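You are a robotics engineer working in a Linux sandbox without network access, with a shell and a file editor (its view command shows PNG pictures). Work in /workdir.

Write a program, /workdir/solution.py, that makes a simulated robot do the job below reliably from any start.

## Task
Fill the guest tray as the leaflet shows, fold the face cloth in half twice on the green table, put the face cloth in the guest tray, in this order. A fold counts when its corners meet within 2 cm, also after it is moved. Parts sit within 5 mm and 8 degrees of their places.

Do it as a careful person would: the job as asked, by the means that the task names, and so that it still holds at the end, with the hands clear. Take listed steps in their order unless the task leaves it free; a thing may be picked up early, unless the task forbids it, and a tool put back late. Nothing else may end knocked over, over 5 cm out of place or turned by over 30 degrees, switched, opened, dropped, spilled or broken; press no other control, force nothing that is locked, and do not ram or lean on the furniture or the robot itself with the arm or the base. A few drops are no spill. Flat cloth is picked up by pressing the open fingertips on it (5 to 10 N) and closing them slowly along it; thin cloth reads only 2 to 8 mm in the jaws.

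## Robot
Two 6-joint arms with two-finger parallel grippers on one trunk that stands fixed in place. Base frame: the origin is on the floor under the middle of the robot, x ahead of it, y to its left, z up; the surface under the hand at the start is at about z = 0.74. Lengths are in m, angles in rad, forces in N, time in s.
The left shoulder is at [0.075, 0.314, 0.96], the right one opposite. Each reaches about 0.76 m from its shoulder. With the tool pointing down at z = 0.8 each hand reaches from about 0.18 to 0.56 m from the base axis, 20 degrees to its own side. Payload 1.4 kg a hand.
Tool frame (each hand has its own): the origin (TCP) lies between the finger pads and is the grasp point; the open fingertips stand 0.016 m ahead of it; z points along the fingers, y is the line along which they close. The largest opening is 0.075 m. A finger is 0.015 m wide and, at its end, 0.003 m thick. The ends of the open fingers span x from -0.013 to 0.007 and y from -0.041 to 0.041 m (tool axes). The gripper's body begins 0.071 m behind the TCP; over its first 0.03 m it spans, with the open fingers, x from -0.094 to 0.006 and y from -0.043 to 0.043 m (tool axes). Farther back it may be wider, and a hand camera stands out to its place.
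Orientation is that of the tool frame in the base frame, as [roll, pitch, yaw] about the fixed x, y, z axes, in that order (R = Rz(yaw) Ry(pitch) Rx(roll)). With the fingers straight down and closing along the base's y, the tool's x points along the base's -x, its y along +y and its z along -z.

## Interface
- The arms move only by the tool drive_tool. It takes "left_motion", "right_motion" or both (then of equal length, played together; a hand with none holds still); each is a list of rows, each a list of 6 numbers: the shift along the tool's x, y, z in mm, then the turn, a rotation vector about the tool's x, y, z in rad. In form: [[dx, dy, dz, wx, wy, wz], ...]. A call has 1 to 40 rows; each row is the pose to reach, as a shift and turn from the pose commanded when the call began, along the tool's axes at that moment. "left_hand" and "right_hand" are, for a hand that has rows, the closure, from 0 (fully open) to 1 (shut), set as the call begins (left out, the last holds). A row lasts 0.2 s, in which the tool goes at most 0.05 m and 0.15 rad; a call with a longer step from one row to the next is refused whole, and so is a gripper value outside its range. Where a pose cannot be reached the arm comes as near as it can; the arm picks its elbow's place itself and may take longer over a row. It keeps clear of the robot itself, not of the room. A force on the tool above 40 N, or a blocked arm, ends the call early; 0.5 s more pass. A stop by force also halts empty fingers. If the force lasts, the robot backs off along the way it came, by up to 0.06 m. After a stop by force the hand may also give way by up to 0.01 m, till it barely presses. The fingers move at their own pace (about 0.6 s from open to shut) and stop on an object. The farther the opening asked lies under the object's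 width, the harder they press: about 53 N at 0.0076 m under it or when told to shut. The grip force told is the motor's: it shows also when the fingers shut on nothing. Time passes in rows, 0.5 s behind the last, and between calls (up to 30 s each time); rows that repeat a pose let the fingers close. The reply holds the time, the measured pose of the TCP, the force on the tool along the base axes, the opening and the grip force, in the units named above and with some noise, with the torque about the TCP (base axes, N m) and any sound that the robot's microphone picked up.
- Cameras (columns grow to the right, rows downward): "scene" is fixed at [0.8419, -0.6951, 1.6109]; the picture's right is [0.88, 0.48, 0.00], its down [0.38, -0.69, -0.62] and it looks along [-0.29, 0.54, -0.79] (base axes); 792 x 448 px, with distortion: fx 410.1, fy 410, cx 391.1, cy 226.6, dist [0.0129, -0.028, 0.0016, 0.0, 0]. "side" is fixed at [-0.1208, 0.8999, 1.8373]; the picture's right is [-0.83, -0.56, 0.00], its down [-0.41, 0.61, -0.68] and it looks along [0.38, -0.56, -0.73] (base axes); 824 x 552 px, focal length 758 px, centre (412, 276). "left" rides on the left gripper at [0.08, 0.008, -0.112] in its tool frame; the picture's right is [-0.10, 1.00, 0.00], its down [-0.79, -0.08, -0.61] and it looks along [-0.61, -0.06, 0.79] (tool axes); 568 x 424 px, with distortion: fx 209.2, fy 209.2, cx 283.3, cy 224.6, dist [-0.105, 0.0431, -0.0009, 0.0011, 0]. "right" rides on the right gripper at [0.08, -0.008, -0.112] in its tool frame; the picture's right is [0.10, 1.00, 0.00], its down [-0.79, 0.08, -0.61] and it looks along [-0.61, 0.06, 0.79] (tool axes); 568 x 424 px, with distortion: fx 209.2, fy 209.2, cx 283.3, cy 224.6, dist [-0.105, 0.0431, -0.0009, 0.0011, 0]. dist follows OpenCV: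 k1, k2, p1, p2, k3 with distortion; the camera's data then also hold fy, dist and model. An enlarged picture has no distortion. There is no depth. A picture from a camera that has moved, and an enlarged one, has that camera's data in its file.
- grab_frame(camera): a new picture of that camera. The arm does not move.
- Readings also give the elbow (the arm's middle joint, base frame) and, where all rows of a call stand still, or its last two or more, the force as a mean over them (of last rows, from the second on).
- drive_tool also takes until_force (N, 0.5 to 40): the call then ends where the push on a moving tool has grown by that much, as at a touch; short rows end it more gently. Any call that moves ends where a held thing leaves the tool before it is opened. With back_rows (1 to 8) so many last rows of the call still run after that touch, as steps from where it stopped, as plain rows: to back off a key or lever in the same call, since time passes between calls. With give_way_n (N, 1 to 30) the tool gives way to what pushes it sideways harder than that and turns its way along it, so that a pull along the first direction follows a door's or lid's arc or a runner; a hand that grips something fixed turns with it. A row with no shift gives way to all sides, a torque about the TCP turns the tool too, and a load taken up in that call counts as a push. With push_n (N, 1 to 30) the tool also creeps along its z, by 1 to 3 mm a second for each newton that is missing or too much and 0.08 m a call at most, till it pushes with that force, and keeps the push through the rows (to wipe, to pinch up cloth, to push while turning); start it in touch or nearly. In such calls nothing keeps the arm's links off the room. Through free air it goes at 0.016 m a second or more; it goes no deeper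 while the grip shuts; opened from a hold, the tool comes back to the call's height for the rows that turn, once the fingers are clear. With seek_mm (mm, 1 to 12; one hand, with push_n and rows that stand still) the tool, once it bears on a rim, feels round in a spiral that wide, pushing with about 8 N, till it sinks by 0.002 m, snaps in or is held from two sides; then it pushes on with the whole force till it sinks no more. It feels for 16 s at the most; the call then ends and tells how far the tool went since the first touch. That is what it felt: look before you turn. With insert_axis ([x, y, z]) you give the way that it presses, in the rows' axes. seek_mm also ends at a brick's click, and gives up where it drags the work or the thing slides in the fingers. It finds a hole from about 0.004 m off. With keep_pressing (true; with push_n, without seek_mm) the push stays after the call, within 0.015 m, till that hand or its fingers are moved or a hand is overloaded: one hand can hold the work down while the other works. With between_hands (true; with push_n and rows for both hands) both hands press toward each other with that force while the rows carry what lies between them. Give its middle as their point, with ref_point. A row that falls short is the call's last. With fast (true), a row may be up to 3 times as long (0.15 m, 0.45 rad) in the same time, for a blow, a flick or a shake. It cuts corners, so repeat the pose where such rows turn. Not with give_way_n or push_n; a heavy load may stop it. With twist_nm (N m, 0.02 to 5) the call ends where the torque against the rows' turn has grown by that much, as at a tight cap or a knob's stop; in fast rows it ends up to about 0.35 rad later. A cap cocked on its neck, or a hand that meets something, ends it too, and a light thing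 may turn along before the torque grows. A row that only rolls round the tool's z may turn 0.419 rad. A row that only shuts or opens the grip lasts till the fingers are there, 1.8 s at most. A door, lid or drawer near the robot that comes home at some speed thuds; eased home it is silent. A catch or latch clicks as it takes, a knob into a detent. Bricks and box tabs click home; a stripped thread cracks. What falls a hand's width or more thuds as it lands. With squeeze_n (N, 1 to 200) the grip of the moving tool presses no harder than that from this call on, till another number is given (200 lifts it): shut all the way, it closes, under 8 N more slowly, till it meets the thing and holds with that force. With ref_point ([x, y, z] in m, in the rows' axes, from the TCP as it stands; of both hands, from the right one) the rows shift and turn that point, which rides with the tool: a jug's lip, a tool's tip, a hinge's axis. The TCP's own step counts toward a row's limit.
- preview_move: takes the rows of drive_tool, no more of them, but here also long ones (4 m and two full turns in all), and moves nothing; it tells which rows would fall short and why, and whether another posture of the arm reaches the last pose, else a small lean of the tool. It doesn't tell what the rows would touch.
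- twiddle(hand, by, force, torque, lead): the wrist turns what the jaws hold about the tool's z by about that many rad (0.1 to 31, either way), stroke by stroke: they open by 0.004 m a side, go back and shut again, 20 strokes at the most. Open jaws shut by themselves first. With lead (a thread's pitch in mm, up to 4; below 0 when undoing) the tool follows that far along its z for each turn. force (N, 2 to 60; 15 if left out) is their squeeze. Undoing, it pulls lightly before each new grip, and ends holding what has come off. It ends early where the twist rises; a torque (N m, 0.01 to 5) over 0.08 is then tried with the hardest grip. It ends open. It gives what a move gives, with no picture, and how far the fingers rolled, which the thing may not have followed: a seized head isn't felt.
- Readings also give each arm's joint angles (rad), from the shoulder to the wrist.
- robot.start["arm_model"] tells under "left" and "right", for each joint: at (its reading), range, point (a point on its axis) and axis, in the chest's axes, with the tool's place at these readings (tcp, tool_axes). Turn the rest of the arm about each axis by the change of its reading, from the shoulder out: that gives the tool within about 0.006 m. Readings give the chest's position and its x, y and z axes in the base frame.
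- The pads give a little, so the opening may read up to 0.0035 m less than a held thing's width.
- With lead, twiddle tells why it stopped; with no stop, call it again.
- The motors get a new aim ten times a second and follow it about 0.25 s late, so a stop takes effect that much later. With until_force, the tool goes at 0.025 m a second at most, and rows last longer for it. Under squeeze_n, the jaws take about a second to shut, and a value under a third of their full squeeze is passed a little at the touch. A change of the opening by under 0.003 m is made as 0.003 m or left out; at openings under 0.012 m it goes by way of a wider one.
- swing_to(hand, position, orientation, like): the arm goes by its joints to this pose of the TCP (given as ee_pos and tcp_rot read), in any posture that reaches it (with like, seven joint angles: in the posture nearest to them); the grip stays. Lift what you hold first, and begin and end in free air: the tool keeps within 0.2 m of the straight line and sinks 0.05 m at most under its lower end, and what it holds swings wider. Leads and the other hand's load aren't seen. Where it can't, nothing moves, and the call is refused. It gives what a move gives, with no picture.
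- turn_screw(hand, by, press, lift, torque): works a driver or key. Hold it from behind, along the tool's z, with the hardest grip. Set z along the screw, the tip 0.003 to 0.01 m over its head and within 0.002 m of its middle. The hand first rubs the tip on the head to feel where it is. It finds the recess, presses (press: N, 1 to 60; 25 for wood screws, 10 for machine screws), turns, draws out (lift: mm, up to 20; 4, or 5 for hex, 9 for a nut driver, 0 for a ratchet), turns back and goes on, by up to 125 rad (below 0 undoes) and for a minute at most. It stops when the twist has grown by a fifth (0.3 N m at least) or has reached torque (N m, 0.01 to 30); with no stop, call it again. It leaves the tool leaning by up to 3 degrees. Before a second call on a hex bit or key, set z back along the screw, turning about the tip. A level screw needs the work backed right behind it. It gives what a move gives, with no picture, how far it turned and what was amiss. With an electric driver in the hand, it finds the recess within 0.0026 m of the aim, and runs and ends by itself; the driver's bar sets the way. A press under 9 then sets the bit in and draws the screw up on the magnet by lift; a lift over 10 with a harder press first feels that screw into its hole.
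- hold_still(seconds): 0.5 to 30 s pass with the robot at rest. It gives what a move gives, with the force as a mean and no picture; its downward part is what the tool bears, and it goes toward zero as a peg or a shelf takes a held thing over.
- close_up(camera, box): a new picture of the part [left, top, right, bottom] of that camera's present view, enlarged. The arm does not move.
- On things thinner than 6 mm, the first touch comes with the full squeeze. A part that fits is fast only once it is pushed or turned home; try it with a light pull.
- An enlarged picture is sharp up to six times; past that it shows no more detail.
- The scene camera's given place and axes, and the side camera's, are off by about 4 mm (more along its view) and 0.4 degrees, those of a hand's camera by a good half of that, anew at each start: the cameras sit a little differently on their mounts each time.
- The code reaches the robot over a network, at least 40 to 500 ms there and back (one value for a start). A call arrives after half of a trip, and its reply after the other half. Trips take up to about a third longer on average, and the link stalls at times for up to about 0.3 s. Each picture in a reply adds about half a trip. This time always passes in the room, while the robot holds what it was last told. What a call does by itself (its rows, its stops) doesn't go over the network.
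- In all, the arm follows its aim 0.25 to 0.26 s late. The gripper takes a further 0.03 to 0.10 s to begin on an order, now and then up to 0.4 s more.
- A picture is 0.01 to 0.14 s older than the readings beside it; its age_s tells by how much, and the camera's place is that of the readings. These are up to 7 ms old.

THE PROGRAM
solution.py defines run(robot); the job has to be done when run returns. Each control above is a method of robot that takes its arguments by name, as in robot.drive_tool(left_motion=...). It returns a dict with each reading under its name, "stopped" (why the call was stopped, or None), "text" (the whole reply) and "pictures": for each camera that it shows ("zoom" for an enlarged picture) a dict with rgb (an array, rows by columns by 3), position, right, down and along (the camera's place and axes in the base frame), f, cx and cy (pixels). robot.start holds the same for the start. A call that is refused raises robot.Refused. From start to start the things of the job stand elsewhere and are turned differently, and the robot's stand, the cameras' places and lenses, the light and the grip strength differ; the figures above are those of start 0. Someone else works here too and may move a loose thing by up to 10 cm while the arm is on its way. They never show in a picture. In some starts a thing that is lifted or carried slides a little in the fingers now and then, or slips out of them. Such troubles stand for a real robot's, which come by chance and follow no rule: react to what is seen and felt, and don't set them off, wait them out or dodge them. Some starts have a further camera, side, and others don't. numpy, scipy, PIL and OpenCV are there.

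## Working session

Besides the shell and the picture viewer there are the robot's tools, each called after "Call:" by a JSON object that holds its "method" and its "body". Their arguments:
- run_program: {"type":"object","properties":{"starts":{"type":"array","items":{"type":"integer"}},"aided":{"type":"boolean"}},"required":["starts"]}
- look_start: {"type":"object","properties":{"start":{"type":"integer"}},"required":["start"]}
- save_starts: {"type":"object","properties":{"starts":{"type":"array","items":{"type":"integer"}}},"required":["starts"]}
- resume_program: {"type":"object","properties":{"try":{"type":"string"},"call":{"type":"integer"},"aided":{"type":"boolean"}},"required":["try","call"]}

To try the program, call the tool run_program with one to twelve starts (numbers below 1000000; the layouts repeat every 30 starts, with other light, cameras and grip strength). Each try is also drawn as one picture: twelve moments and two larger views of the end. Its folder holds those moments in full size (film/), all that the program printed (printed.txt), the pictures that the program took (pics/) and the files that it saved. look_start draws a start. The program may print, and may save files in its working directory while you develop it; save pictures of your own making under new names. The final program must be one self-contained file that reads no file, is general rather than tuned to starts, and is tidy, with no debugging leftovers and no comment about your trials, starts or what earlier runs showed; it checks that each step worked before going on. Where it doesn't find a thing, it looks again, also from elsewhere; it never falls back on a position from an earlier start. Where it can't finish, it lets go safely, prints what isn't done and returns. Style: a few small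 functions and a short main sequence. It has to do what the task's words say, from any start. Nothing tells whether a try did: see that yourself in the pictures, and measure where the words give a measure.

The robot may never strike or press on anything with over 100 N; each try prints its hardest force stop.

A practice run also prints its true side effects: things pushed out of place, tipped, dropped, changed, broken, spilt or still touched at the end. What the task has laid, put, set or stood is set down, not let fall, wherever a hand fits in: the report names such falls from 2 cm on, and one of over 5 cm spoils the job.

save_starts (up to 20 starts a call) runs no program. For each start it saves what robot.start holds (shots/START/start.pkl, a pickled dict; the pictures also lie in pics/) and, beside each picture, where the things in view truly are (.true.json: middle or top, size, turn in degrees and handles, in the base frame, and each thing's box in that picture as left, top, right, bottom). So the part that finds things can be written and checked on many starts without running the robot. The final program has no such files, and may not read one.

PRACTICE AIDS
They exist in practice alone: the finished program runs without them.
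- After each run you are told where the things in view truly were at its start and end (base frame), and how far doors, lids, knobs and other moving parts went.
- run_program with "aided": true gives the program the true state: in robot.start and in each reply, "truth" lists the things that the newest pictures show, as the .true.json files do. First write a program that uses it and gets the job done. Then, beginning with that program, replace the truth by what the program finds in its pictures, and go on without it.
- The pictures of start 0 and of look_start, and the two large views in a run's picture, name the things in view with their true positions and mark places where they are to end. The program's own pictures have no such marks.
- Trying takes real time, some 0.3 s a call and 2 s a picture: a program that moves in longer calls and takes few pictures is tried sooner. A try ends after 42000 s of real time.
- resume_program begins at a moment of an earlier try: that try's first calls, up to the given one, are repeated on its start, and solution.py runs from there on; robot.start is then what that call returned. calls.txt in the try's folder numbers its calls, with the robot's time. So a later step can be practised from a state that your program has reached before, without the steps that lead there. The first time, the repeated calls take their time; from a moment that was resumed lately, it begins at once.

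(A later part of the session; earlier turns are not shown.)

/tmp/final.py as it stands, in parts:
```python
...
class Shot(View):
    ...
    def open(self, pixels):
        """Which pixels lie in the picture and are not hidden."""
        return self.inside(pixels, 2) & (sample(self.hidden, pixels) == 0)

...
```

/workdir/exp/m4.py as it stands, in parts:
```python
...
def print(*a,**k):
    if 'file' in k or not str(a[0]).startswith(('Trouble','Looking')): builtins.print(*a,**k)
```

Call:
{"method": "run_program", "body": {"starts": [200,201,202,203,204,205,206,207], "aided": false}}

```text
start 200: the program ran to its end; ended at 3481 s after 1574 calls; force stops 0; side effects: none; picture: runs/074_start200/film.png
truly, at the start (base frame, m): guest tray middle [0.511, -0.137, 0.753], turned -175.0 degrees; round soap dish middle [0.398, 0.449, 0.751], turned 30.0 degrees; round honey soap middle [0.385, 0.308, 0.754], turned -178.0 degrees; hand salve pot middle [0.756, 0.228, 0.761], turned -180.0 degrees; votive candle middle [0.43, 0.121, 0.765], turned -13.0 degrees; lip balm tube middle [0.493, 0.439, 0.773], turned -103.0 degrees; face cloth middle [0.539, 0.159, 0.761], its own corners [[0.557, 0.15, 0.743], [0.585, 0.061, 0.751], [0.576, 0.061, 0.771], [0.579, 0.294, 0.743]], 26% lying open; green table top [0.66, 0.1, 0.74], turned -90.0 degrees; guest tray top [0.507, -0.085, 0.746], turned -175.0 degrees
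truly, at the end (base frame, m): guest tray middle [0.511, -0.137, 0.753], turned -175.0 degrees; round soap dish middle [0.581, -0.232, 0.757], turned -106.0 degrees; round honey soap middle [0.581, -0.234, 0.766], turned -95.0 degrees; hand salve pot middle [0.501, -0.263, 0.767], turned -131.0 degrees; votive candle middle [0.446, -0.225, 0.771], turned 156.0 degrees; lip balm tube middle [0.509, -0.206, 0.779], turned 58.0 degrees; face cloth middle [0.518, -0.077, 0.76], its own corners [[0.431, -0.036, 0.751], [0.437, -0.03, 0.749], [0.435, -0.037, 0.772], [0.429, -0.038, 0.757]], 26% lying open; green table top [0.66, 0.1, 0.74], turned -90.0 degrees; guest tray top [0.506, -0.086, 0.746], turned -175.0 degrees
Looking again: the load has slipped.
Trouble: the corners of the cloth do not meet.
Trouble: the corners of the cloth do not meet.
Trouble: the corners of the cloth do not meet.
Trouble: the corners of the cloth do not meet.
Trouble: the lower half of the cloth does not lie flat.
Trouble: the corners of the cloth do not meet.
Done: the tray is filled and the folded cloth lies in it.

start 201: the program ran to its end; ended at 15795 s after 7826 calls; force stops 0; side effects: none; picture: runs/074_start201/film.png
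truly, at the start (base frame, m): guest tray middle [0.461, -0.327, 0.753], turned -70.0 degrees; round soap dish middle [0.605, 0.008, 0.751], turned 168.0 degrees; round honey soap middle [0.348, 0.121, 0.754], turned 117.0 degrees; hand salve pot middle [0.564, 0.208, 0.761], turned 167.0 degrees; votive candle middle [0.298, 0.204, 0.765], turned 95.0 degrees; lip balm tube middle [0.377, 0.182, 0.773], turned -63.0 degrees; face cloth middle [0.471, 0.015, 0.765], its own corners [[0.486, 0.015, 0.743], [0.519, -0.074, 0.752], [0.496, -0.1, 0.743], [0.507, 0.115, 0.743]], 23% lying open; green table top [0.61, -0.1, 0.74], turned -90.0 degrees; guest tray top [0.412, -0.345, 0.746], turned -70.0 degrees
truly, at the end (base frame, m): guest tray middle [0.462, -0.327, 0.753], turned -70.0 degrees; round soap dish middle [0.535, -0.237, 0.757], turned 86.0 degrees; round honey soap middle [0.537, -0.237, 0.766], turned 115.0 degrees; hand salve pot middle [0.586, -0.304, 0.767], turned 104.0 degrees; votive candle middle [0.564, -0.367, 0.771], turned -34.0 degrees; lip balm tube middle [0.53, -0.311, 0.779], turned 119.0 degrees; face cloth middle [0.417, -0.349, 0.757], its own corners [[0.413, -0.416, 0.768], [0.394, -0.392, 0.787], [0.397, -0.454, 0.764], [0.399, -0.446, 0.763]], 31% lying open; green table top [0.61, -0.1, 0.74], turned -90.0 degrees; guest tray top [0.413, -0.345, 0.746], turned -70.0 degrees
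again: the cloth is out of reach.
Looking again: the cloth is out of reach.
Looking again: the cloth is out of reach.
Looking again: the cloth is out of reach.
Looking again: the cloth is out of reach.
Looking again: the cloth is out of reach.
Trouble: the cloth does not come to lie flat.
Looking again: the cloth is out of reach.
Looking again: the cloth is out of reach.
Looking again: the cloth is out of reach.
Looking again: the cloth is out of reach.
Looking again: the cloth is out of reach.
Looking again: the cloth is out of reach.
Looking again: the cloth is out of reach.
Looking again: the cloth is out of reach.
Looking again: the cloth is out of reach.
Looking again: the cloth is out of reach.
Looking again: the cloth is out of reach.
Looking again: the cloth is out of reach.
Looking again: the cloth is out of reach.
Looking again: the cloth is out of reach.
Looking again: the cloth is out of reach.
Looking again: the cloth is out of reach.
Trouble: the cloth does not come to lie flat.
Looking again: the cloth is out of reach.
Looking again: the cloth is out of reach.
Looking again: the cloth is out of reach.
Looking again: the cloth is out of reach.
Looking again: the cloth is out of reach.
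Looking again: the cloth is out of reach.
Looking again: the cloth is out of reach.
Looking again: the cloth is out of reach.
Looking again: the cloth is out of reach.
Looking again: the cloth is out of reach.
Looking again: the cloth is out of reach.
Looking again: the cloth is out of reach.
Looking again: the cloth is out of reach.
Looking again: the cloth is out of reach.
Looking again: the cloth is out of reach.
Looking again: the cloth is out of reach.
Trouble: the cloth does not come to lie flat.
Looking again: the cloth is out of reach.
Looking again: the cloth is out of reach.
Looking again: the cloth is out of reach.
Looking again: the cloth is out of reach.
Looking again: the cloth is out of reach.
Looking again: the cloth is out of reach.
Looking again: the cloth is out of reach.
Looking again: the cloth is out of reach.
Looking again: the cloth is out of reach.
Looking again: the cloth is out of reach.
Looking again: the cloth is out of reach.
Looking again: the cloth is out of reach.
Looking again: the cloth is out of reach.
Looking again: the cloth is out of reach.
Looking again: the cloth is out of reach.
Looking again: the cloth is out of reach.
Trouble: the cloth does not come to lie flat.
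Not done: not properly in the tray are the folded cloth

start 202: the program ran to its end; ended at 2136 s after 892 calls; force stops 0; side effects: none; picture: runs/074_start202/film.png
truly, at the start (base frame, m): guest tray middle [0.474, -0.166, 0.753], turned -91.0 degrees; round soap dish middle [0.622, 0.175, 0.751], turned 60.0 degrees; round honey soap middle [0.588, 0.367, 0.754], turned 126.0 degrees; hand salve pot middle [0.747, 0.36, 0.761], turned 142.0 degrees; votive candle middle [0.4, 0.172, 0.765], turned -47.0 degrees; lip balm tube middle [0.494, 0.341, 0.773], turned -94.0 degrees; face cloth middle [0.489, 0.059, 0.761], its own corners [[0.507, 0.05, 0.743], [0.535, -0.039, 0.751], [0.526, -0.039, 0.771], [0.529, 0.194, 0.743]], 26% lying open; green table top [0.61, 0.0, 0.74], turned -90.0 degrees; guest tray top [0.422, -0.165, 0.746], turned -91.0 degrees
truly, at the end (base frame, m): guest tray middle [0.471, -0.167, 0.753], turned -91.0 degrees; round soap dish middle [0.572, -0.108, 0.757], turned 70.0 degrees; round honey soap middle [0.573, -0.11, 0.766], turned 45.0 degrees; hand salve pot middle [0.596, -0.189, 0.767], turned 20.0 degrees; votive candle middle [0.554, -0.242, 0.771], turned -27.0 degrees; lip balm tube middle [0.539, -0.176, 0.779], turned -136.0 degrees; face cloth middle [0.415, -0.158, 0.759], its own corners [[0.371, -0.236, 0.754], [0.359, -0.238, 0.758], [0.361, -0.232, 0.769], [0.356, -0.236, 0.754]], 26% lying open; green table top [0.61, 0.0, 0.74], turned -90.0 degrees; guest tray top [0.419, -0.166, 0.746], turned -91.0 degrees
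Looking again: the dish is not in the fingers.
Looking again: a pose is out of reach.
Trouble: the corners of the cloth do not meet.
Looking again: the cloth is not in the fingers.
Done: the tray is filled and the folded cloth lies in it.

start 203: the program ran to its end; ended at 1328 s after 652 calls; force stops 0; side effects: none; picture: runs/074_start203/film.png
truly, at the start (base frame, m): guest tray middle [0.452, -0.282, 0.753], turned -110.0 degrees; round soap dish middle [0.583, -0.029, 0.751], turned -38.0 degrees; round honey soap middle [0.609, 0.143, 0.754], turned 18.0 degrees; hand salve pot middle [0.53, 0.222, 0.761], turned 65.0 degrees; votive candle middle [0.531, 0.065, 0.765], turned -95.0 degrees; lip balm tube middle [0.464, 0.229, 0.773], turned -121.0 degrees; face cloth middle [0.431, 0.058, 0.765], its own corners [[0.447, 0.058, 0.743], [0.472, -0.037, 0.752], [0.451, -0.059, 0.743], [0.475, 0.147, 0.743]], 23% lying open; green table top [0.56, -0.05, 0.74], turned -90.0 degrees; guest tray top [0.403, -0.264, 0.746], turned -110.0 degrees
truly, at the end (base frame, m): guest tray middle [0.452, -0.282, 0.753], turned -110.0 degrees; round soap dish middle [0.568, -0.258, 0.757], turned -9.0 degrees; round honey soap middle [0.568, -0.26, 0.766], turned -161.0 degrees; hand salve pot middle [0.563, -0.342, 0.767], turned -46.0 degrees; votive candle middle [0.505, -0.38, 0.771], turned -116.0 degrees; lip balm tube middle [0.514, -0.313, 0.779], turned 118.0 degrees; face cloth middle [0.405, -0.257, 0.758], its own corners [[0.327, -0.316, 0.761], [0.337, -0.313, 0.775], [0.325, -0.309, 0.749], [0.325, -0.316, 0.753]], 26% lying open; green table top [0.56, -0.05, 0.74], turned -90.0 degrees; guest tray top [0.403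, -0.264, 0.746], turned -110.0 degrees
Trouble: the corners of the cloth do not meet.
Done: the tray is filled and the folded cloth lies in it.

start 204: the program ran to its end; ended at 963 s after 431 calls; force stops 0; side effects: none; picture: runs/074_start204/film.png
truly, at the start (base frame, m): guest tray middle [0.479, -0.201, 0.753], turned 116.0 degrees; round soap dish middle [0.293, 0.375, 0.751], turned -154.0 degrees; round honey soap middle [0.74, 0.302, 0.754], turned -84.0 degrees; hand salve pot middle [0.375, 0.445, 0.761], turned -151.0 degrees; votive candle middle [0.29, 0.273, 0.765], turned -153.0 degrees; lip balm tube middle [0.503, 0.329, 0.773], turned -74.0 degrees; face cloth middle [0.439, 0.109, 0.761], its own corners [[0.457, 0.1, 0.743], [0.485, 0.01, 0.751], [0.476, 0.011, 0.771], [0.479, 0.244, 0.743]], 26% lying open; green table top [0.56, 0.05, 0.74], turned -90.0 degrees; guest tray top [0.526, -0.177, 0.746], turned 116.0 degrees
truly, at the end (base frame, m): guest tray middle [0.479, -0.201, 0.753], turned 116.0 degrees; round soap dish middle [0.417, -0.299, 0.757], turned 46.0 degrees; round honey soap middle [0.418, -0.301, 0.766], turned 166.0 degrees; hand salve pot middle [0.358, -0.238, 0.767], turned 121.0 degrees; votive candle middle [0.373, -0.17, 0.771], turned 58.0 degrees; lip balm tube middle [0.414, -0.224, 0.779], turned -156.0 degrees; face cloth middle [0.534, -0.173, 0.762], its own corners [[0.515, -0.262, 0.753], [0.508, -0.258, 0.751], [0.513, -0.256, 0.778], [0.519, -0.264, 0.757]], 26% lying open; green table top [0.56, 0.05, 0.74], turned -90.0 degrees; guest tray top [0.526, -0.178, 0.746], turned 116.0 degrees
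Done: the tray is filled and the folded cloth lies in it.

start 205: the program ran to its end; ended at 1236 s after 553 calls; force stops 0; side effects: none; picture: runs/074_start205/film.png
truly, at the start (base frame, m): guest tray middle [0.475, -0.345, 0.753], turned 139.0 degrees; round soap dish middle [0.361, 0.287, 0.751], turned 49.0 degrees; round honey soap middle [0.368, 0.133, 0.754], turned -4.0 degrees; hand salve pot middle [0.667, 0.073, 0.761], turned -141.0 degrees; votive candle middle [0.544, 0.214, 0.765], turned -146.0 degrees; lip balm tube middle [0.427, 0.138, 0.773], turned -62.0 degrees; face cloth middle [0.489, -0.041, 0.761], its own corners [[0.507, -0.05, 0.743], [0.535, -0.14, 0.751], [0.526, -0.139, 0.771], [0.529, 0.094, 0.743]], 26% lying open; green table top [0.61, -0.1, 0.74], turned -90.0 degrees; guest tray top [0.509, -0.306, 0.746], turned 139.0 degrees
truly, at the end (base frame, m): guest tray middle [0.475, -0.345, 0.753], turned 139.0 degrees; round soap dish middle [0.456, -0.46, 0.757], turned -75.0 degrees; round honey soap middle [0.457, -0.46, 0.766], turned 146.0 degrees; hand salve pot middle [0.378, -0.426, 0.767], turned 129.0 degrees; votive candle middle [0.364, -0.359, 0.771], turned 77.0 degrees; lip balm tube middle [0.426, -0.391, 0.779], turned -114.0 degrees; face cloth middle [0.503, -0.307, 0.76], its own corners [[0.52, -0.402, 0.769], [0.519, -0.404, 0.749], [0.52, -0.394, 0.754], [0.524, -0.401, 0.765]], 26% lying open; green table top [0.61, -0.1, 0.74], turned -90.0 degrees; guest tray top [0.509, -0.306, 0.746], turned 139.0 degrees
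Trouble: the load has slipped.
Done: the tray is filled and the folded cloth lies in it.

start 206: the program ran to its end; ended at 923 s after 442 calls; force stops 0; side effects: none; picture: runs/074_start206/film.png
truly, at the start (base frame, m): guest tray middle [0.367, -0.219, 0.753], turned 71.0 degrees; round soap dish middle [0.437, 0.389, 0.751], turned 144.0 degrees; round honey soap middle [0.264, 0.113, 0.754], turned -59.0 degrees; hand salve pot middle [0.357, 0.262, 0.761], turned -156.0 degrees; votive candle middle [0.529, 0.336, 0.765], turned -122.0 degrees; lip balm tube middle [0.27, 0.277, 0.773], turned -80.0 degrees; face cloth middle [0.41, 0.095, 0.761], its own corners [[0.434, 0.089, 0.743], [0.451, -0.009, 0.755], [0.383, 0.088, 0.79], [0.471, 0.209, 0.743]], 25% lying open; green table top [0.51, 0.05, 0.74], turned -90.0 degrees; guest tray top [0.416, -0.235, 0.746], turned 71.0 degrees; guest tray leaflet middle [0.719, -0.01, 0.873], turned -96.0 degrees
truly, at the end (base frame, m): guest tray middle [0.367, -0.219, 0.753], turned 71.0 degrees; round soap dish middle [0.255, -0.242, 0.757], turned 54.0 degrees; round honey soap middle [0.255, -0.24, 0.766], turned -60.0 degrees; hand salve pot middle [0.257, -0.16, 0.767], turned -6.0 degrees; votive candle middle [0.314, -0.124, 0.771], turned 116.0 degrees; lip balm tube middle [0.306, -0.191, 0.779], turned 112.0 degrees; face cloth middle [0.419, -0.229, 0.76], its own corners [[0.345, -0.289, 0.77], [0.339, -0.283, 0.757], [0.349, -0.286, 0.749], [0.351, -0.284, 0.784]], 25% lying open; green table top [0.51, 0.05, 0.74], turned -90.0 degrees; guest tray top [0.416, -0.236, 0.746], turned 71.0 degrees
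Looking again: a pose is out of reach.
Done: the tray is filled and the folded cloth lies in it.

start 207: the program ran to its end; ended at 7881 s after 3510 calls; force stops 0; side effects: none; picture: runs/074_start207/film.png
truly, at the start (base frame, m): guest tray middle [0.422, -0.247, 0.753], turned 15.0 degrees; round soap dish middle [0.429, 0.193, 0.751], turned -37.0 degrees; round honey soap middle [0.739, 0.375, 0.754], turned 18.0 degrees; hand salve pot middle [0.513, 0.299, 0.761], turned 39.0 degrees; votive candle middle [0.296, 0.375, 0.765], turned 169.0 degrees; lip balm tube middle [0.315, 0.229, 0.773], turned -61.0 degrees; face cloth middle [0.503, 0.076, 0.763], its own corners [[0.524, 0.069, 0.743], [0.53, -0.031, 0.749], [0.484, 0.099, 0.799], [0.564, 0.185, 0.743]], 24% lying open; green table top [0.61, 0.0, 0.74], turned -90.0 degrees; guest tray top [0.435, -0.297, 0.746], turned 15.0 degrees
truly, at the end (base frame, m): guest tray middle [0.421, -0.247, 0.753], turned 15.0 degrees; round soap dish middle [0.339, -0.166, 0.757], turned -36.0 degrees; round honey soap middle [0.338, -0.165, 0.766], turned -59.0 degrees; hand salve pot middle [0.411, -0.123, 0.767], turned -21.0 degrees; votive candle middle [0.474, -0.149, 0.771], turned 65.0 degrees; lip balm tube middle [0.412, -0.18, 0.779], turned -133.0 degrees; face cloth middle [0.434, -0.29, 0.759], its own corners [[0.342, -0.262, 0.751], [0.342, -0.255, 0.753], [0.348, -0.254, 0.769], [0.35, -0.265, 0.749]], 26% lying open; green table top [0.61, 0.0, 0.74], turned -90.0 degrees; guest tray top [0.435, -0.298, 0.746], turned 15.0 degrees
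Trouble: the corners of the cloth do not meet.
Trouble: the corners of the cloth do not meet.
Trouble: the lower half of the cloth does not lie flat.
Trouble: the load has slipped.
Trouble: the lower half of the cloth does not lie flat.
Trouble: the corners of the cloth do not meet.
Trouble: the corners of the cloth do not meet.
Trouble: the corners of the cloth do not meet.
Trouble: the load has slipped.
Trouble: the corners of the cloth do not meet.
Trouble: the corners of the cloth do not meet.
Trouble: the corners of the cloth do not meet.
Trouble: the corners of the cloth do not meet.
Trouble: the corners of the cloth do not meet.
Trouble: the corners of the cloth do not meet.
Looking again: the cloth is not in the fingers.
Trouble: the corners of the cloth do not meet.
Done: the tray is filled and the folded cloth lies in it.
```

```bash
cd /workdir && uniq -c runs/074_start201/printed.txt | head -20; ls runs/074_start201/pics | wc -l; ls runs/074_start201; cat src/spread.py src/handle.py
```

```text
      1 Looking again: the dish is not as it was.
      1 Trouble: the fold is not neat.
      1 Looking again: the cloth is not in the fingers.
      3 Looking again: the load has slipped.
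      2 Looking again: the cloth is not in the fingers.
      1 Trouble: the cloth does not come to lie flat.
      1 Trouble: the fold is not neat.
      1 Looking again: the cloth is not in the fingers.
      1 Trouble: the fold is not neat.
      3 Looking again: the cloth is not in the fingers.
      1 Trouble: the cloth does not come to lie flat.
      2 Trouble: the corners of the cloth do not meet.
      1 Looking again: the cloth is not in the fingers.
      2 Trouble: the corners of the cloth do not meet.
      4 Looking again: the cloth is not in the fingers.
      1 Trouble: the fold is not neat.
     16 Looking again: the cloth is out of reach.
      1 Trouble: the cloth does not come to lie flat.
     16 Looking again: the cloth is out of reach.
      1 Trouble: the cloth does not come to lie flat.
4850
calls.txt
film
film.png
pics
printed.txt
solution.py


# ------------------------------------------------------- spreading the cloth

NIP_GAP, BITE = 0.045, 0.035
# How far ahead of the work place and how high the hands go while they lay a hanging cloth down.
LAY_OUTWARDS = np.array([(-0.02, 0.33), (0.01, 0.265), (0.09, 0.19), (0.18, 0.11), (0.23, 0.065), (0.275, 0.025), (0.3, 0.009)])
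LAY_INWARDS = np.array([(0.36, 0.33), (0.33, 0.265), (0.25, 0.19), (0.16, 0.11), (0.11, 0.065), (0.065, 0.025), (0.03, 0.009)])


def work_place(scene, wanted=0.12):
    """The middle of the near edge of a free square beside the tray, as far to the left as wanted if there is room."""
    near, left = scene.table.place.value[:2] + Table.size * [-0.5, 0.5]
    beside = scene.tray.world(Tray.corners)[:, 1].max() + 0.045 + SIDE / 2
    return np.array([max(near + 0.015, 0.26), max(beside, min(wanted, left - 0.05 - SIDE / 2))])


def corner_nips(scene, arm, corner, along, inward):
    """The rating, the tool's pose, the closing shift and the point that is held, for each way to pinch a corner."""
    diagonal = unit(along + inward)
    for across, merit in ((diagonal, 0.5), (along, 0), (inward, 0)):
        held = corner + BITE * unit(across + diagonal)
        for rating, pose in footings(scene, arm, held - across * NIP_GAP / 2, across, NIP_GAP):
            yield rating + merit, pose, across * 0.4 * NIP_GAP, held


def laying_ways(scene, nips, span, place, course, lean):
    """The poses that take two pinched points up, square them to the robot and lay the cloth down behind them."""
    left, right = (nips[arm][3] for arm in scene.rig.arms)
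    swerve = wrap(np.pi / 2 - angle_of(left - right))
    stages = [(1, place + [ahead, 0], height) for ahead, height in course]
    stages = [(share, stages[0][1], height) for share, height in ((0, 0.1), (0.25, 0.22), (0.5, 0.29), (0.75, 0.33))] + stages
    ways = {}
    for arm, (_, pose, shift, _) in nips.items():
        ways[arm] = [lifted(shifted(pose, shift), 0.03)]
        for share, goal, height in stages:
            half = SIDES[arm.side] * (share * span * unit(left - right) + (1 - share) * (left - right)) / 2
            spot = share * goal + (1 - share) * (left + right) / 2 + turn(2, share * swerve)[:2, :2] @ half
            ways[arm].append(reaching(arm, spot, height, heading_of(arm, pose) + share * swerve, lean))
    return ways


def plan_laying(scene, ends, place, courses, whole=False):
    """The poses and shifts that pinch the ends of an edge and the ways on along the course for a near or a far edge, or None."""
    along = unit(ends[1] - ends[0])
    options = []
    for arms in (scene.rig.arms, scene.rig.arms[::-1]):
        swerve = wrap(-SIDES[arms[0].side] * np.pi / 2 - angle_of(along))
        choices = [list(corner_nips(scene, arm, end, sign * along, leftwards(along)))
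                   for arm, end, sign in zip(arms, ends, (1, -1))] if abs(swerve) < 2.1 else [[]]
        for pair in itertools.product(*choices):
            twists = [abs(heading_of(arm, n[1]) + swerve - arm.bearing(place + [0.15, 0])) for arm, n in zip(arms, pair)]
            rating = pair[0][0] + pair[1][0] - np.sum(ramp(np.array(twists), 1.4, 3)) * 2
            options.append((rating, dict(zip(arms, pair)), courses[arms[0] is scene.rig.right]))
    options = (option for option in sorted(options, key=first, reverse=True)
               if is_free(scene, {arm: [n[1], lifted(n[1], HOVER)] for arm, n in option[1].items()}))
    for _, nips, course in itertools.islice(options, 25):
        span = np.linalg.norm(np.subtract(*[n[3] for n in nips.values()]))
        span += SIDE - 0.004 - np.linalg.norm(ends[1] - ends[0]) if whole else 0
        for lean in (0, 0.4, 0.8):
            with contextlib.suppress(Trouble):
                ways = laying_ways(scene, nips, span, place, course, lean)
                if is_free(scene, ways):
                    log("laying", ends, course[0], "span", span, lean, [(arm.side, n[0], n[2]) for arm, n in nips.items()])
                    return {arm: n[1] for arm, n in nips.items()}, {arm: n[2] for arm, n in nips.items()}, ways
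    return None


def lay_by_edge(scene, outline, known, last, turn_over):
    """Lift the cloth by a long straight stretch, best an edge of its own, and lay it down; gives where it was let go."""
    rated = []
    for ends, cornered in straight_edges(outline):
        length = np.linalg.norm(ends[1] - ends[0])
        cornered = np.maximum(cornered, [0.7 * any(np.linalg.norm(end - corner) < 0.05 for corner in known) for end in ends])
        again = len(last) == 2 and shortfalls(ends, last).max() < 0.07
        whole = abs(length - SIDE + 0.012) < 0.025 and cornered.min() > 0.3
        rated.append((cornered.sum() + whole - 5 * abs(length - SIDE) - 3 * again, ends, whole))
    log("edges", [(r, e) for r, e, _ in sorted(rated, key=first, reverse=True)[:3]])
    for rating, ends, whole in sorted(rated, key=first, reverse=True)[:3]:
        plan = rating > 0 and plan_laying(scene, ends, work_place(scene), (LAY_INWARDS, LAY_OUTWARDS)[::-1 if turn_over else 1], whole)
        if plan:
            dev_mark(ends)
            poses, shifts, ways = plan
            hover(scene, poses, NIP_GAP)
            nip(scene, poses, shifts)
            carry(scene, ways)
            release(scene, scene.rig.arms)
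            return [tips(way[-1])[:2] for way in ways.values()]
    return None


def lay_by_tip(scene, outline, middle, depth):
    """Hang the cloth from an outlying point and lay it down with its lowest corner trailing; gives where it was let go."""
    arm = scene.rig.left
    end = np.minimum(work_place(scene) + [0.14, 0.26], [1, scene.table.place.value[1] + Table.size[1] / 2 - 0.07])
    start = end - [0, 0.42]
    for tip, _ in peaks(outline, np.linalg.norm(outline - middle, axis=1), 8, 0.05):
        inward = unit(outline.mean(0) - tip)
        sides = unit(inward - leftwards(inward)), unit(inward + leftwards(inward))
        for _, pose, shift, held in sorted(corner_nips(scene, arm, tip + depth * inward, *sides), key=first, reverse=True)[:6]:
            stages = [(held, 0.1), ((held + start) / 2, 0.33), (start, 0.43)]
            stages += [(start + share * (end - start), height) for share, height in ((0.2, 0.34), (0.55, 0.18), (0.9, 0.03), (1, 0.012))]
            roll = heading_of(arm, pose) - arm.bearing(held)
            try:
                way = [reaching(arm, spot, height, arm.bearing(spot) + roll) for spot, height in stages]
            except Trouble:
                continue
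            if is_free(scene, {arm: [lifted(pose, 0.03), *way]}):
                dev_mark([tip])
                hover(scene, {arm: pose}, NIP_GAP)
                nip(scene, {arm: pose}, {arm: shift})
                carry(scene, {arm: way}, 0.18)
                release(scene, [arm])
                return [end]
    raise Trouble("the cloth is out of reach")


def spread_cloth(scene):
    """Lay the cloth out flat; gives its corners."""
    last, known, best, idle, smoothed, misses = [], [], 0, 0, 0, 0
    for _ in range(16):
        outline = see_cloth(scene)
        square, share = quadrangle(outline), share_open(outline)
        short = shortfalls(outline, square)
        squarish = np.abs(side_lengths(square) - SIDE).max() < 0.025 and share > 0.85
        log("open", share, side_lengths(square), short)
        if squarish and short.max() < 0.011:
            return square
        try:
            if squarish and short.max() < 0.05 and smoothed < 3:
                smoothed += 1
                corner = square[short.argmax()]
                way = unit(corner - nearest(outline, corner))
                dev_mark([corner - way * (2 * short.max() + 0.015), corner])
                smooth_out(scene, corner - way * (2 * short.max() + 0.015), way)
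                continue
            best, idle = (share, 0) if share > best + 0.04 else (best, idle + 1)
            if len(last) == 1:
                known = known + [outline[np.linalg.norm(outline - last[0], axis=1).argmax()]]
            laid = last and idle < 3 and lay_by_edge(scene, outline, known, last, smoothed > 1)
            if not laid:
                laid, best = lay_by_tip(scene, outline, np.mean(last or outline, 0), 0.012 * (misses % 4)), 0
            last, known, smoothed, misses = laid, laid if last else [], 0, 0
        except Trouble as trouble:
            log("TROUBLE", trouble)
            print(f"Looking again: {trouble}.")
            let_go(scene)
            last, known, misses = [], [], misses + 1
    raise Trouble("the cloth does not come to lie flat")


# -------------------------------------------------------- handling the cloth

TOE = np.array([0.002, 0.0, TIP])
STIFFNESS = np.array([90, 90, 90, 18, 14, 14])
NIP_SQUEEZE, EMPTY, WIDEST_ROLL = 25, 0.0007, 1.8


def tips_at(spot, height, axes):
    """The tool's pose that has the fingertips at a height over a spot of the table."""
    return at_level(spot, TABLE_Z + height) - axes @ TOE, axes


def tips(pose):
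    return pose[0] + pose[1] @ TOE


def shifted(pose, way):
    return pose[0] + at_level(way, 0.0), pose[1]


def within_reach(arm, pose):
    """The pose, leaned outwards or inwards about the fingertips as far as the arm needs to reach it."""
    aside = turn(2, arm.bearing(tips(pose)))[:, 1]
    for lean in sorted(np.arange(-22, 43) * 0.04, key=abs):
        leaned = tips_at(tips(pose), tips(pose)[2] - TABLE_Z, spin(-lean * aside) @ pose[1])
        q = arm.solve(*leaned, 0.12)
        if q is not None and arm.leeway(q) > 0.003:
            return leaned
    raise Trouble("a pose is out of reach")


def reaching(arm, spot, height, heading, lean=0.0):
    """The tool's pose over a spot that comes nearest to a heading and an outward lean."""
    roll = np.clip(heading - arm.bearing(spot), -WIDEST_ROLL, WIDEST_ROLL)
    return within_reach(arm, tips_at(spot, height, hand_axes(arm.bearing(spot), lean, roll)))


def heading_of(arm, pose):
    """Where the hand's camera faces, as an angle near the arm's bearing."""
    return arm.bearing(pose[0]) + wrap(angle_of(pose[1][:, 1]) - np.pi / 2 - arm.bearing(pose[0]))


def footings(scene, arm, spot, across, gap):
    """The rating and the tool's pose for each way that the fingertips can stand level on a spot."""
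    for way, lean in itertools.product((1, -1), (0.05, -0.2, 0.28, -0.42, 0.5, 0.7, 0.88)):
        pose = tips_at(spot, 0, hand_axes(angle_of(way * leftwards(across)), lean))
        rating = ease(arm, pose, np.array([0.05, 0.05, 0.15, 0.05, 0.05, 0.05]))
        if rating is not None:
            rating -= lean ** 2 + crowding(scene, arm, lifted(pose, 0.003), None, gap)
            if rating > -np.inf:
                yield rating, pose


def is_free(scene, ways):
    """Whether the arms can go through equally many poses together and meet nothing but the table top."""
    ways = spaced({arm: [way[0], *way] for arm, way in ways.items()}, 0.05, 0.2)
    paths = {arm: [arm.solve(*pose, 0.01) for pose in way] for arm, way in ways.items()}
    if any(q is None for path in paths.values() for q in path):
        dev_why("reach", [[i for i, q in enumerate(path) if q is None] for path in paths.values()])
        return False
    for arm, path in paths.items():
        other = scene.rig.other(arm)
        for i, q in enumerate(path):
            room = scene.room(arm, q, 0.03, neighbour=other.bulk(paths[other][i] if other in paths else other.goal))
            room[0, 1] = np.inf
            if room.min() < 0:
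                dev_why(arm.side, i, len(path), np.unravel_index(room.argmin(), room.shape), room.min())
                return False
    return True


def pressing(arm, pose, force):
    """The posture to aim at for the fingertips to press down with a force at this pose."""
    q = arm.solve(*pose)
    if q is None:
        raise Trouble("a pose is out of reach")
    levers = jacobian(arm.side, q)
    lift = levers[2] + np.cross(levers[3:].T, pose[1] @ TOE)[:, 2]
    return np.clip(q - force * lift / STIFFNESS, *arm.limits.T)


def hover(scene, poses, gap):
    for arm, pose in poses.items():
        travel(scene, arm, arm.solve(*lifted(pose, HOVER)), max(gap, 1e-4))


def touch_down(scene, poses, force):
    """Press the hovering fingertips on the cloth at poses on the table; gives the poses at which they have met it."""
    rig = scene.rig
    rig.follow({arm: [lifted(pose, 0.03)] * 3 for arm, pose in poses.items()}, 0.07)
    for arm, pose in poses.items():
        rig.settle(arm, lifted(pose, 0.03)[0], 0.0025, weights=(1, 1, 0.2), rounds=2)
    rig.follow({arm: [lifted(arm.aim(), -0.03)] * 2 for arm in poses}, 0.06)
    poses = {arm: lifted(pose, arm.pose()[0][2] - pose[0][2] - 0.002) for arm, pose in poses.items()}
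    rig.play({arm: [pressing(arm, pose, share * force) for share in (0.5, 1, 1)] for arm, pose in poses.items()})
    log("pressed", [((tips(pose) - TABLE_Z * UP) * 1000, (tips(arm.pose()) - tips(pose)) * 1000, DEV["last"][arm.side + "_wrist_force"]) for arm, pose in poses.items()])
    return poses


def rub(scene, poses, shifts, force, rows, **grip):
    """Move pressing fingertips evenly along the table."""
    shares = [*np.linspace(0, 1, rows + 1)[1:], 1, 1]
    scene.rig.play({arm: [pressing(arm, shifted(pose, share * shifts[arm]), force) for share in shares]
                    for arm, pose in poses.items()}, **grip)
    return {arm: shifted(pose, shifts[arm]) for arm, pose in poses.items()}


def nip(scene, poses, shifts, force=6):
    """Pinch up the cloth, shifting the hands as they close for one finger to stay; gives the points that are held."""
    poses = touch_down(scene, poses, force)
    poses = rub(scene, poses, shifts, force, 4, gaps={arm: 0.0 for arm in poses}, squeeze=NIP_SQUEEZE)
    log("shut", [(arm.gap * 1000, (tips(arm.pose()) - tips(pose)) * 1000) for arm, pose in poses.items()])
    held = {arm: tips(arm.pose())[:2] for arm in poses}
    carry(scene, {arm: [lifted(pose, 0.005), lifted(pose, 0.025)] for arm, pose in poses.items()})
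    return held


def carry(scene, ways, speed=0.14):
    """Move the hands that hold the cloth."""
    scene.rig.follow(ways, speed)
    if min(arm.gap for arm in ways) < EMPTY:
        raise Trouble("the cloth is not in the fingers")


def lift_off(scene, arms):
    try:
        scene.rig.follow({arm: [lifted(arm.pose(), 0.015), reaching(arm, tips(arm.pose()), 0.09, heading_of(arm, arm.pose()))]
                          for arm in arms}, 0.1)
    except Trouble:
        scene.rig.swing({arm: arm.q - [0, 0.2, 0, 0, 0, 0] for arm in arms})


def release(scene, arms):
    scene.rig.grip({arm: 0.04 for arm in arms})
    lift_off(scene, arms)


def set_down(scene, poses, inward, height):
    """Bring pinched points down at poses on the table, drawing the cloth straight behind them, and let go."""
    poses = {arm: within_reach(arm, lifted(pose, height + 0.014)) for arm, pose in poses.items()}
    carry(scene, {arm: [within_reach(arm, lifted(shifted(pose, 0.012 * inward), 0.021)), pose, pose, pose]
                  for arm, pose in poses.items()}, 0.06)
    for arm, pose in poses.items():
        scene.rig.settle(arm, pose[0], 0.002, weights=(1, 1, 0.3))
    scene.rig.follow({arm: [lifted(arm.aim(), pose[0][2] - 0.014 - arm.pose()[0][2])] * 2 for arm, pose in poses.items()}, 0.05)
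    log("set down", [(arm.pose()[0] - pose[0]) * 1000 for arm, pose in poses.items()])
    release(scene, poses)


def let_go(scene):
    """After a mishap, lower what the hands still hold of the cloth on to the work place and take them away."""
    def holds(arm):
        return EMPTY < arm.gap < 0.028 and tips(arm.pose())[2] > TABLE_Z + 0.05
    for arm in sorted(scene.rig.arms[::-1], key=holds):
        spot, heading = tips(arm.pose()), heading_of(arm, arm.pose())
        with contextlib.suppress(Trouble):
            if holds(arm) and not holds(scene.rig.other(arm)):
                make_way(scene, arm)
                stages = [(0.1, spot[2] - TABLE_Z), *np.linspace((0.13, spot[2] - TABLE_Z), (0.18, 0.035), 5)]
                way = [reaching(arm, work_place(scene) + [ahead, 0], height, heading) for ahead, height in stages]
                while way and not is_free(scene, {arm: way}):
                    way.pop()
                scene.rig.follow({arm: [arm.aim(), *way]})
        with contextlib.suppress(Trouble):
            scene.rig.grip({arm: 0.045})
            if tips(arm.pose())[2] < TABLE_Z + 0.07:
                lift_off(scene, [arm])


def best_footing(scene, spot, across, gap, shift):
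    """The arm and the tool's pose that are best for pressing on a spot and moving on from there."""
    options = [(rating, arm, pose) for arm in scene.rig.arms for rating, pose in footings(scene, arm, spot, across, gap)
               if is_free(scene, {arm: [pose, shifted(pose, shift), lifted(shifted(pose, shift), 0.03)]})]
    if not options:
        raise Trouble("the cloth is out of reach")
    return max(options, key=first)[1:]


def smooth_out(scene, spot, way):
    """Hold the cloth down at a spot with one finger while the other strokes it the given way."""
    arm, pose = best_footing(scene, spot, way, OPENING, way * OPENING / 2)
    tilted = tips_at(spot, 0, spin(at_level(leftwards(way), 0.0) * -0.05) @ pose[1])
    hover(scene, {arm: tilted}, 0)
    poses = touch_down(scene, {arm: tilted}, 3)
    for gap in np.linspace(0, OPENING, 4)[1:]:
        poses = rub(scene, poses, {arm: way * OPENING / 6}, 3, 1, gaps={arm: gap})
    lift_off(scene, [arm])
```

View /workdir/runs/074_start201/film.png

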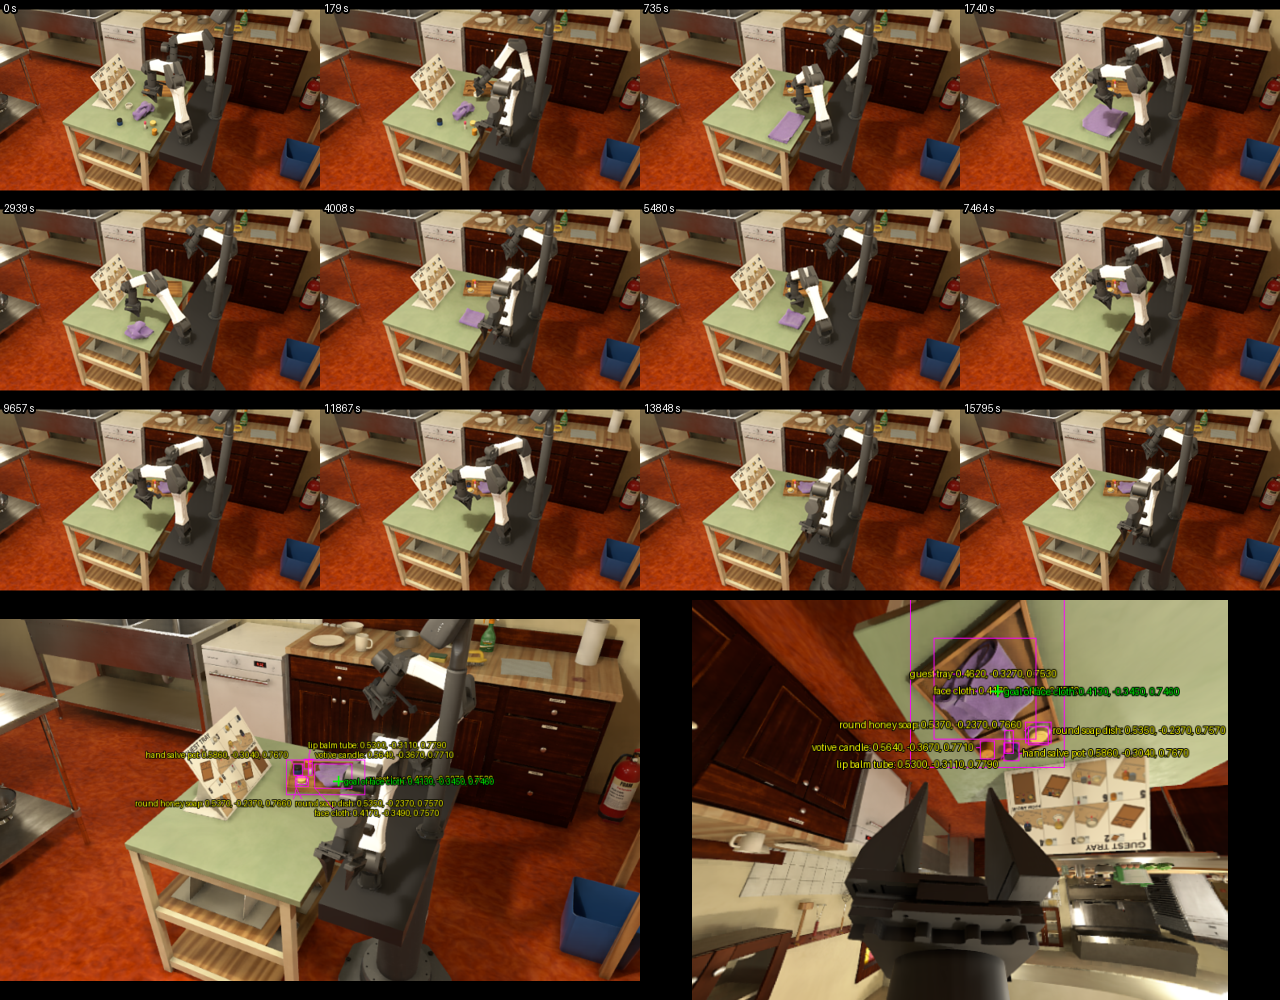

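```bash
cd /workdir && cat src/outline.py; head -3 runs/074_start201/calls.txt | cut -c1-200; ls runs/074_start201/pics | sed -n '1,6p'; awk -F'[ :]+' '{print}' runs/074_start201/calls.txt | sed -n '2380,2384p' | cut -c1-160
```

```text
# ------------------------------------------------------- the cloth's outline

SIDE, CELL = 0.3, 0.002
CLOTH_LOOKOUTS = {"left": (0.25, 0.26, 0.98, 0, -0.1, 0), "right": (0.9, 0.32, 1.0, 0, 0.05, 0)}


def is_purple(c):
    blueness = c[..., 1] + 0.5 * np.minimum(c[..., 0], 0.3) - 0.1 * np.clip(c[..., 2], -1.5, 0.5)
    return ramp(blueness, 0.3, 0.54) * band(c[..., 0], 0.03, 0.1, 0.5, 0.65)


def cloth_outline(scene, shots, height):
    """The outline, anticlockwise, of what looks like cloth at this height in every shot that sees it."""
    spans = [np.arange(-size / 2 - 0.04, size / 2 + 0.04, CELL) for size in scene.table.size]
    cells = scene.table.world(at_level(np.stack(np.meshgrid(*spans), -1), height))
    votes = np.full(cells.shape[:2], 2.0, np.float32)
    for shot in shots:
        if shot.position[0] > scene.leaflet.place.value[0]:
            shot.hide(scene.leaflet.corners(), 0.008)
        pixels = shot.project(cells)
        votes = np.where(shot.open(pixels), np.minimum(votes, sample(shot.painted(is_purple), pixels)), votes)
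    mask = cv2.GaussianBlur(votes % 2, (0, 0), 1.0) > 0.5
    loops = cv2.findContours(mask.astype(np.uint8), cv2.RETR_EXTERNAL, cv2.CHAIN_APPROX_NONE)[0]
    if max(map(cv2.contourArea, loops), default=0) < 0.06 * (SIDE / CELL) ** 2:
        raise Trouble("the cloth is not found")
    loop = max(loops, key=cv2.contourArea)[::-1, 0]
    return along_loop(cells[loop[:, 1], loop[:, 0], :2], CELL)[0]


def see_cloth(scene, height=0.003):
    """The cloth's outline from the scene camera and from both hands."""
    rig = scene.rig
    make_way(scene)
    shots = [scene.overview()]
    rig.swing({arm: lookout(arm, *CLOTH_LOOKOUTS[arm.side]) for arm in rig.arms}, gaps={arm: 0.0 for arm in rig.arms})
    rig.rest()
    shots += [rig.look(arm) for arm in rig.arms]
    rig.swing({arm: arm.parked for arm in rig.arms})
    scene.find_tray_again(shots)
    scene.heap, scene.outline = None, cloth_outline(scene, shots, height)
    dev_outline(scene.outline, "seen")
    return scene.outline


def confirm_outline(scene, arm):
    """Make sure that a hand's camera finds cloth all along the inside of the last outline."""
    shot = scene.rig.look(arm)
    inside = scene.outline + 0.012 * leftwards(unit(np.roll(scene.outline, -5, 0) - np.roll(scene.outline, 5, 0)))
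    pixels = shot.project(at_level(inside, TABLE_Z + 0.004))
    if np.mean(is_table(shot.colours(pixels)) * shot.open(pixels)) > 0.15:
        raise Trouble("the cloth is not where it was")


def share_open(outline):
    return cv2.contourArea(outline.astype(np.float32)) / SIDE ** 2


def leftwards(way):
    return np.asarray(way)[..., 1::-1] * [-1, 1]


def angle_of(way):
    return np.arctan2(way[..., 1], way[..., 0])


def nearest(outline, point):
    return outline[np.linalg.norm(outline - point, axis=1).argmin()]


def quadrangle(outline):
    """Where the four straight sides of an outline meet, anticlockwise from the near right."""
    corners = cv2.boxPoints(cv2.minAreaRect(outline.astype(np.float32))).astype(float)
    normals = unit(leftwards(np.roll(corners, -1, 0) - corners))
    offsets = np.sum(normals * corners, 1)
    for width in (0.012, 0.006, 0.004):
        misses = outline @ normals.T - offsets
        for i in range(4):
            weights = (np.abs(misses).argmin(1) == i) / (1 + (misses[:, i] / width) ** 2) ** 2 + 1e-9
            normal = np.linalg.eigh(np.cov(outline.T, aweights=weights))[1][:, 0]
            if abs(normal @ normals[i]) > 0.9:
                normals[i] = normal * np.sign(normal @ normals[i])
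            offsets[i] = np.average(outline @ normals[i], weights=weights)
    corners = np.array([np.linalg.solve(normals[[i - 1, i]], offsets[[i - 1, i]]) for i in range(4)])
    return np.roll(corners, -corners.sum(1).argmin(), 0)


def side_lengths(corners):
    return np.linalg.norm(np.roll(corners, -1, 0) - corners, axis=1)


def shortfalls(outline, corners):
    """How far the outline stays from each corner."""
    return np.array([np.linalg.norm(nearest(outline, corner) - corner) for corner in corners])


def straight_edges(outline):
    """The ends of the outline's long straight stretches, and how much each end looks like a corner of the cloth."""
    def bend(reach):
        ahead, behind = (np.roll(outline, int(k * reach / CELL), 0) - outline for k in (-1, 1))
        return wrap(angle_of(ahead) - angle_of(-behind))
    wide, sharp = bend(0.05), bend(0.016)
    cornered = band(wide, 1.0, 1.4, 1.8, 2.3) * ramp(sharp, 0.7, 1.2)
    ends = np.flatnonzero((sharp + wide == ndimage.maximum_filter1d(sharp + wide, 25, mode="wrap")) & (sharp + wide > 0.7))
    ends = np.r_[ends, np.flatnonzero((wide == ndimage.minimum_filter1d(wide, 25, mode="wrap")) & (wide < -0.5))]
    for i, j in itertools.permutations(ends, 2):
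        stretch = np.roll(outline, -i, 0)[:(j - i) % len(outline) + 1]
        length = np.linalg.norm(stretch[-1] - stretch[0])
        bulge = np.abs((stretch - stretch[0]) @ leftwards(unit(stretch[-1] - stretch[0]))).max()
        if 0.22 < length < 0.37 and bulge < 0.008 + 0.04 * length:
            yield outline[[i, j]], cornered[[i, j]]


def sight_corner(scene, arm, guess, along, inward, height, least=0.5):
    """Where a hand's camera sees a corner of the cloth whose edges run the given ways."""
    shot = scene.rig.look(arm, at_level(guess + ring(0.08, 8), TABLE_Z))
    steps = np.stack(np.meshgrid(*[np.arange(-80, 81) / 1000] * 2), -1)
    grid = guess + steps @ [along, inward]
    pixels = shot.project(at_level(grid, TABLE_Z + height))
    votes = (2 * sample(shot.painted(is_purple), pixels) - 1) * shot.open(pixels)
    depths = [(steps[50:-50, 50:-50] @ turn(2, angle)[:2, :2]).min(-1) for angle in (-0.13, 0, 0.13)]
    patterns = [np.sign(depth) * (np.abs(depth) < 0.0075) for depth in depths]
    scores = np.max([cv2.filter2D(votes, -1, p / np.abs(p).sum(), borderType=cv2.BORDER_CONSTANT) for p in patterns], 0)
    corner = grid.reshape(-1, 2)[scores.argmax()]
    log("corner", guess, corner, scores.max(), dev_cloth())
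    dev_note("corner")
    if scores.max() < least:
        raise Trouble("a corner of the cloth is not seen")
    return corner
1 0.8 s swing_to
2 1.7 s swing_to
3 7.0 s drive_tool
000_left.json
000_left.png
000_right.json
000_right.png
000_scene.json
000_scene.png
2380 5722.0 s drive_tool
2381 5723.1 s hold_still
2382 5723.3 s grab_frame
2383 5723.5 s grab_frame
2384 5727.9 s drive_tool
```

```bash
cd /workdir && cat pv.py; python3 - <<'E'
import re
L=[l.split() for l in open('runs/074_start201/calls.txt')]
p=0; s=''
ab=dict(drive_tool='d',hold_still='h',grab_frame='g',close_up='z',swing_to='S')
for l in L:
    n=int(l[0]); 
    if l[3] in('grab_frame','close_up'): p+=1
    if 2200<=n<2480:
        if n%40==0: s+=f'\n{n} t{l[1]} p{p} '
        s+=ab[l[3]]
print(s)
E
ls runs/074_start201/pics | grep png | sort -n | sed -n '640,720p' | tr '\n' ' '; uniq -c runs/074_start201/printed.txt | sed -n '16,200p' | awk '{$1=$1};1' | sort | uniq -c
```

```text
import sys,glob,os,cv2,numpy as np
run,cols,w=sys.argv[1],int(sys.argv[2]),int(sys.argv[3])
F=sorted([f for f in glob.glob(f'/workdir/runs/{run}/pics/*.png') if not os.path.basename(f).startswith('000_')],key=lambda f:int(os.path.basename(f).split('_')[0]))
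ims=[]
for p in sys.argv[4:]:
    im=cv2.imread(F[int(p)]); im=cv2.resize(im,(w,int(w*im.shape[0]/im.shape[1])),interpolation=cv2.INTER_AREA); c=np.zeros((int(w*.75),w,3),np.uint8); c[:len(im)]=im[:len(c)]
    cv2.putText(c,p,(4,16),0,.55,(0,0,255),2); ims.append(c)
ims+=[ims[0]*0]*(-len(ims)%cols)
cv2.imwrite('/workdir/v/s.png',np.vstack([np.hstack(ims[i:i+cols]) for i in range(0,len(ims),cols)]))

2200 t5335.2 p484 ddzdhggddhzdhzdhzdhzdhzdhzdhzdhzdhzdhzdh
2240 t5397.7 p498 zdhzddzdgdddddddzdddddzdhggddhzdhzdhzdhz
2280 t5479.3 p509 dhzdhzddddzdhggdddddddddddzdhggddddddddd
2320 t5569.9 p517 ddddddzdhggdddddddddddzdhggddddddddddddd
2360 t5671.3 p523 ddzdhggddddddddddddzdhggdddddddddddzdhgg
2400 t5769.2 p532 dddddddddddddddzdhggdddddddddddddzdhggdd
2440 t5869.4 p538 ddddddddddddddzdhggdddddddddddddzdhggddd
2885_right.png 2892_zoom.png 2895_left.png 2896_right.png 2900_zoom.png 2903_left.png 2904_right.png 2908_zoom.png 2911_left.png 2912_right.png 2918_zoom.png 2921_left.png 2922_right.png 2926_zoom.png 2929_left.png 2930_right.png 2934_zoom.png 2938_left.png 2939_right.png 2943_zoom.png 2946_left.png 2947_right.png 2951_zoom.png 2954_left.png 2955_right.png 2959_zoom.png 2962_left.png 2963_right.png 2967_zoom.png 2970_left.png 2971_right.png 2975_zoom.png 2978_left.png 2979_right.png 2983_zoom.png 2986_left.png 2987_right.png 2994_zoom.png 2997_left.png 2998_right.png 3002_zoom.png 3005_left.png 3006_right.png 3010_zoom.png 3013_left.png 3014_right.png 3018_zoom.png 3021_left.png 3022_right.png 3026_zoom.png 3029_left.png 3030_right.png 3034_zoom.png 3037_left.png 3038_right.png 3042_zoom.png 3045_left.png 3046_right.png 3052_zoom.png 3055_left.png 3056_right.png 3060_zoom.png 3063_left.png 3064_right.png 3068_zoom.png 3071_left.png 3072_right.png 3076_zoom.png 3079_left.png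 3080_right.png 3084_zoom.png 3087_left.png 3088_right.png 3092_zoom.png 3095_left.png 3096_right.png 3100_zoom.png 3103_left.png 3104_right.png 3108_zoom.png 3111_left.png       1 1 Not done: not properly in the tray are the folded cloth
     38 1 Trouble: the cloth does not come to lie flat.
      1 1 Trouble: the fold is not neat.
     38 16 Looking again: the cloth is out of reach.
```

```bash
cd /workdir && python3 - <<'E'
L=[l.split() for l in open('runs/074_start201/calls.txt')]
p=0; s=''
ab=dict(drive_tool='d',hold_still='h',grab_frame='g',close_up='z',swing_to='S')
for l in L:
    n=int(l[0]); 
    if l[3] in('grab_frame','close_up'): p+=1
    if 2440<=n<2840:
        if n%40==0: s+=f'\n{n} t{l[1]} p{p} '
        s+=ab[l[3]]
print(s)
E
```

```text
2440 t5869.4 p538 ddddddddddddddzdhggdddddddddddddzdhggddd
2480 t5963.8 p544 ddddddddddddzdhggddddddddddddddzdhggdddd
2520 t6077.8 p550 dddddddddddzdhggdddzzddddddddzzdddddddzd
2560 t6179.6 p558 hggddhzdhzdhzdhzdhzdhzdhzdhzdhzdhzdhzdhz
2600 t6244.5 p572 ddzdgdddddddzdddddzdhggddhzdhzdhzdhzdhzd
2640 t6319.8 p583 hzddgddddddddzgddddddzdhggdddzdhggdddddd
2680 t6412.5 p593 ddddddzdzdzdzdzdhggdddzdhggdddzdhggdddzd
2720 t6499.1 p607 hggdddzdhggdddzdhggddddddzdhggdddzdhggdd
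2760 t6576.4 p621 dzdhggdddzdhggdddzdhggdddzdhggdddzdhggdd
2800 t6650.4 p636 ddddzdhggdddzdhggdddzdhggdddddzdhggdddzd
```

```bash
cd /workdir && python3 pv.py 074_start201 4 400 572 573 574 575 577 583 584 585 586 587 588 589 590 591 592 593
```

```text
(no output)
```

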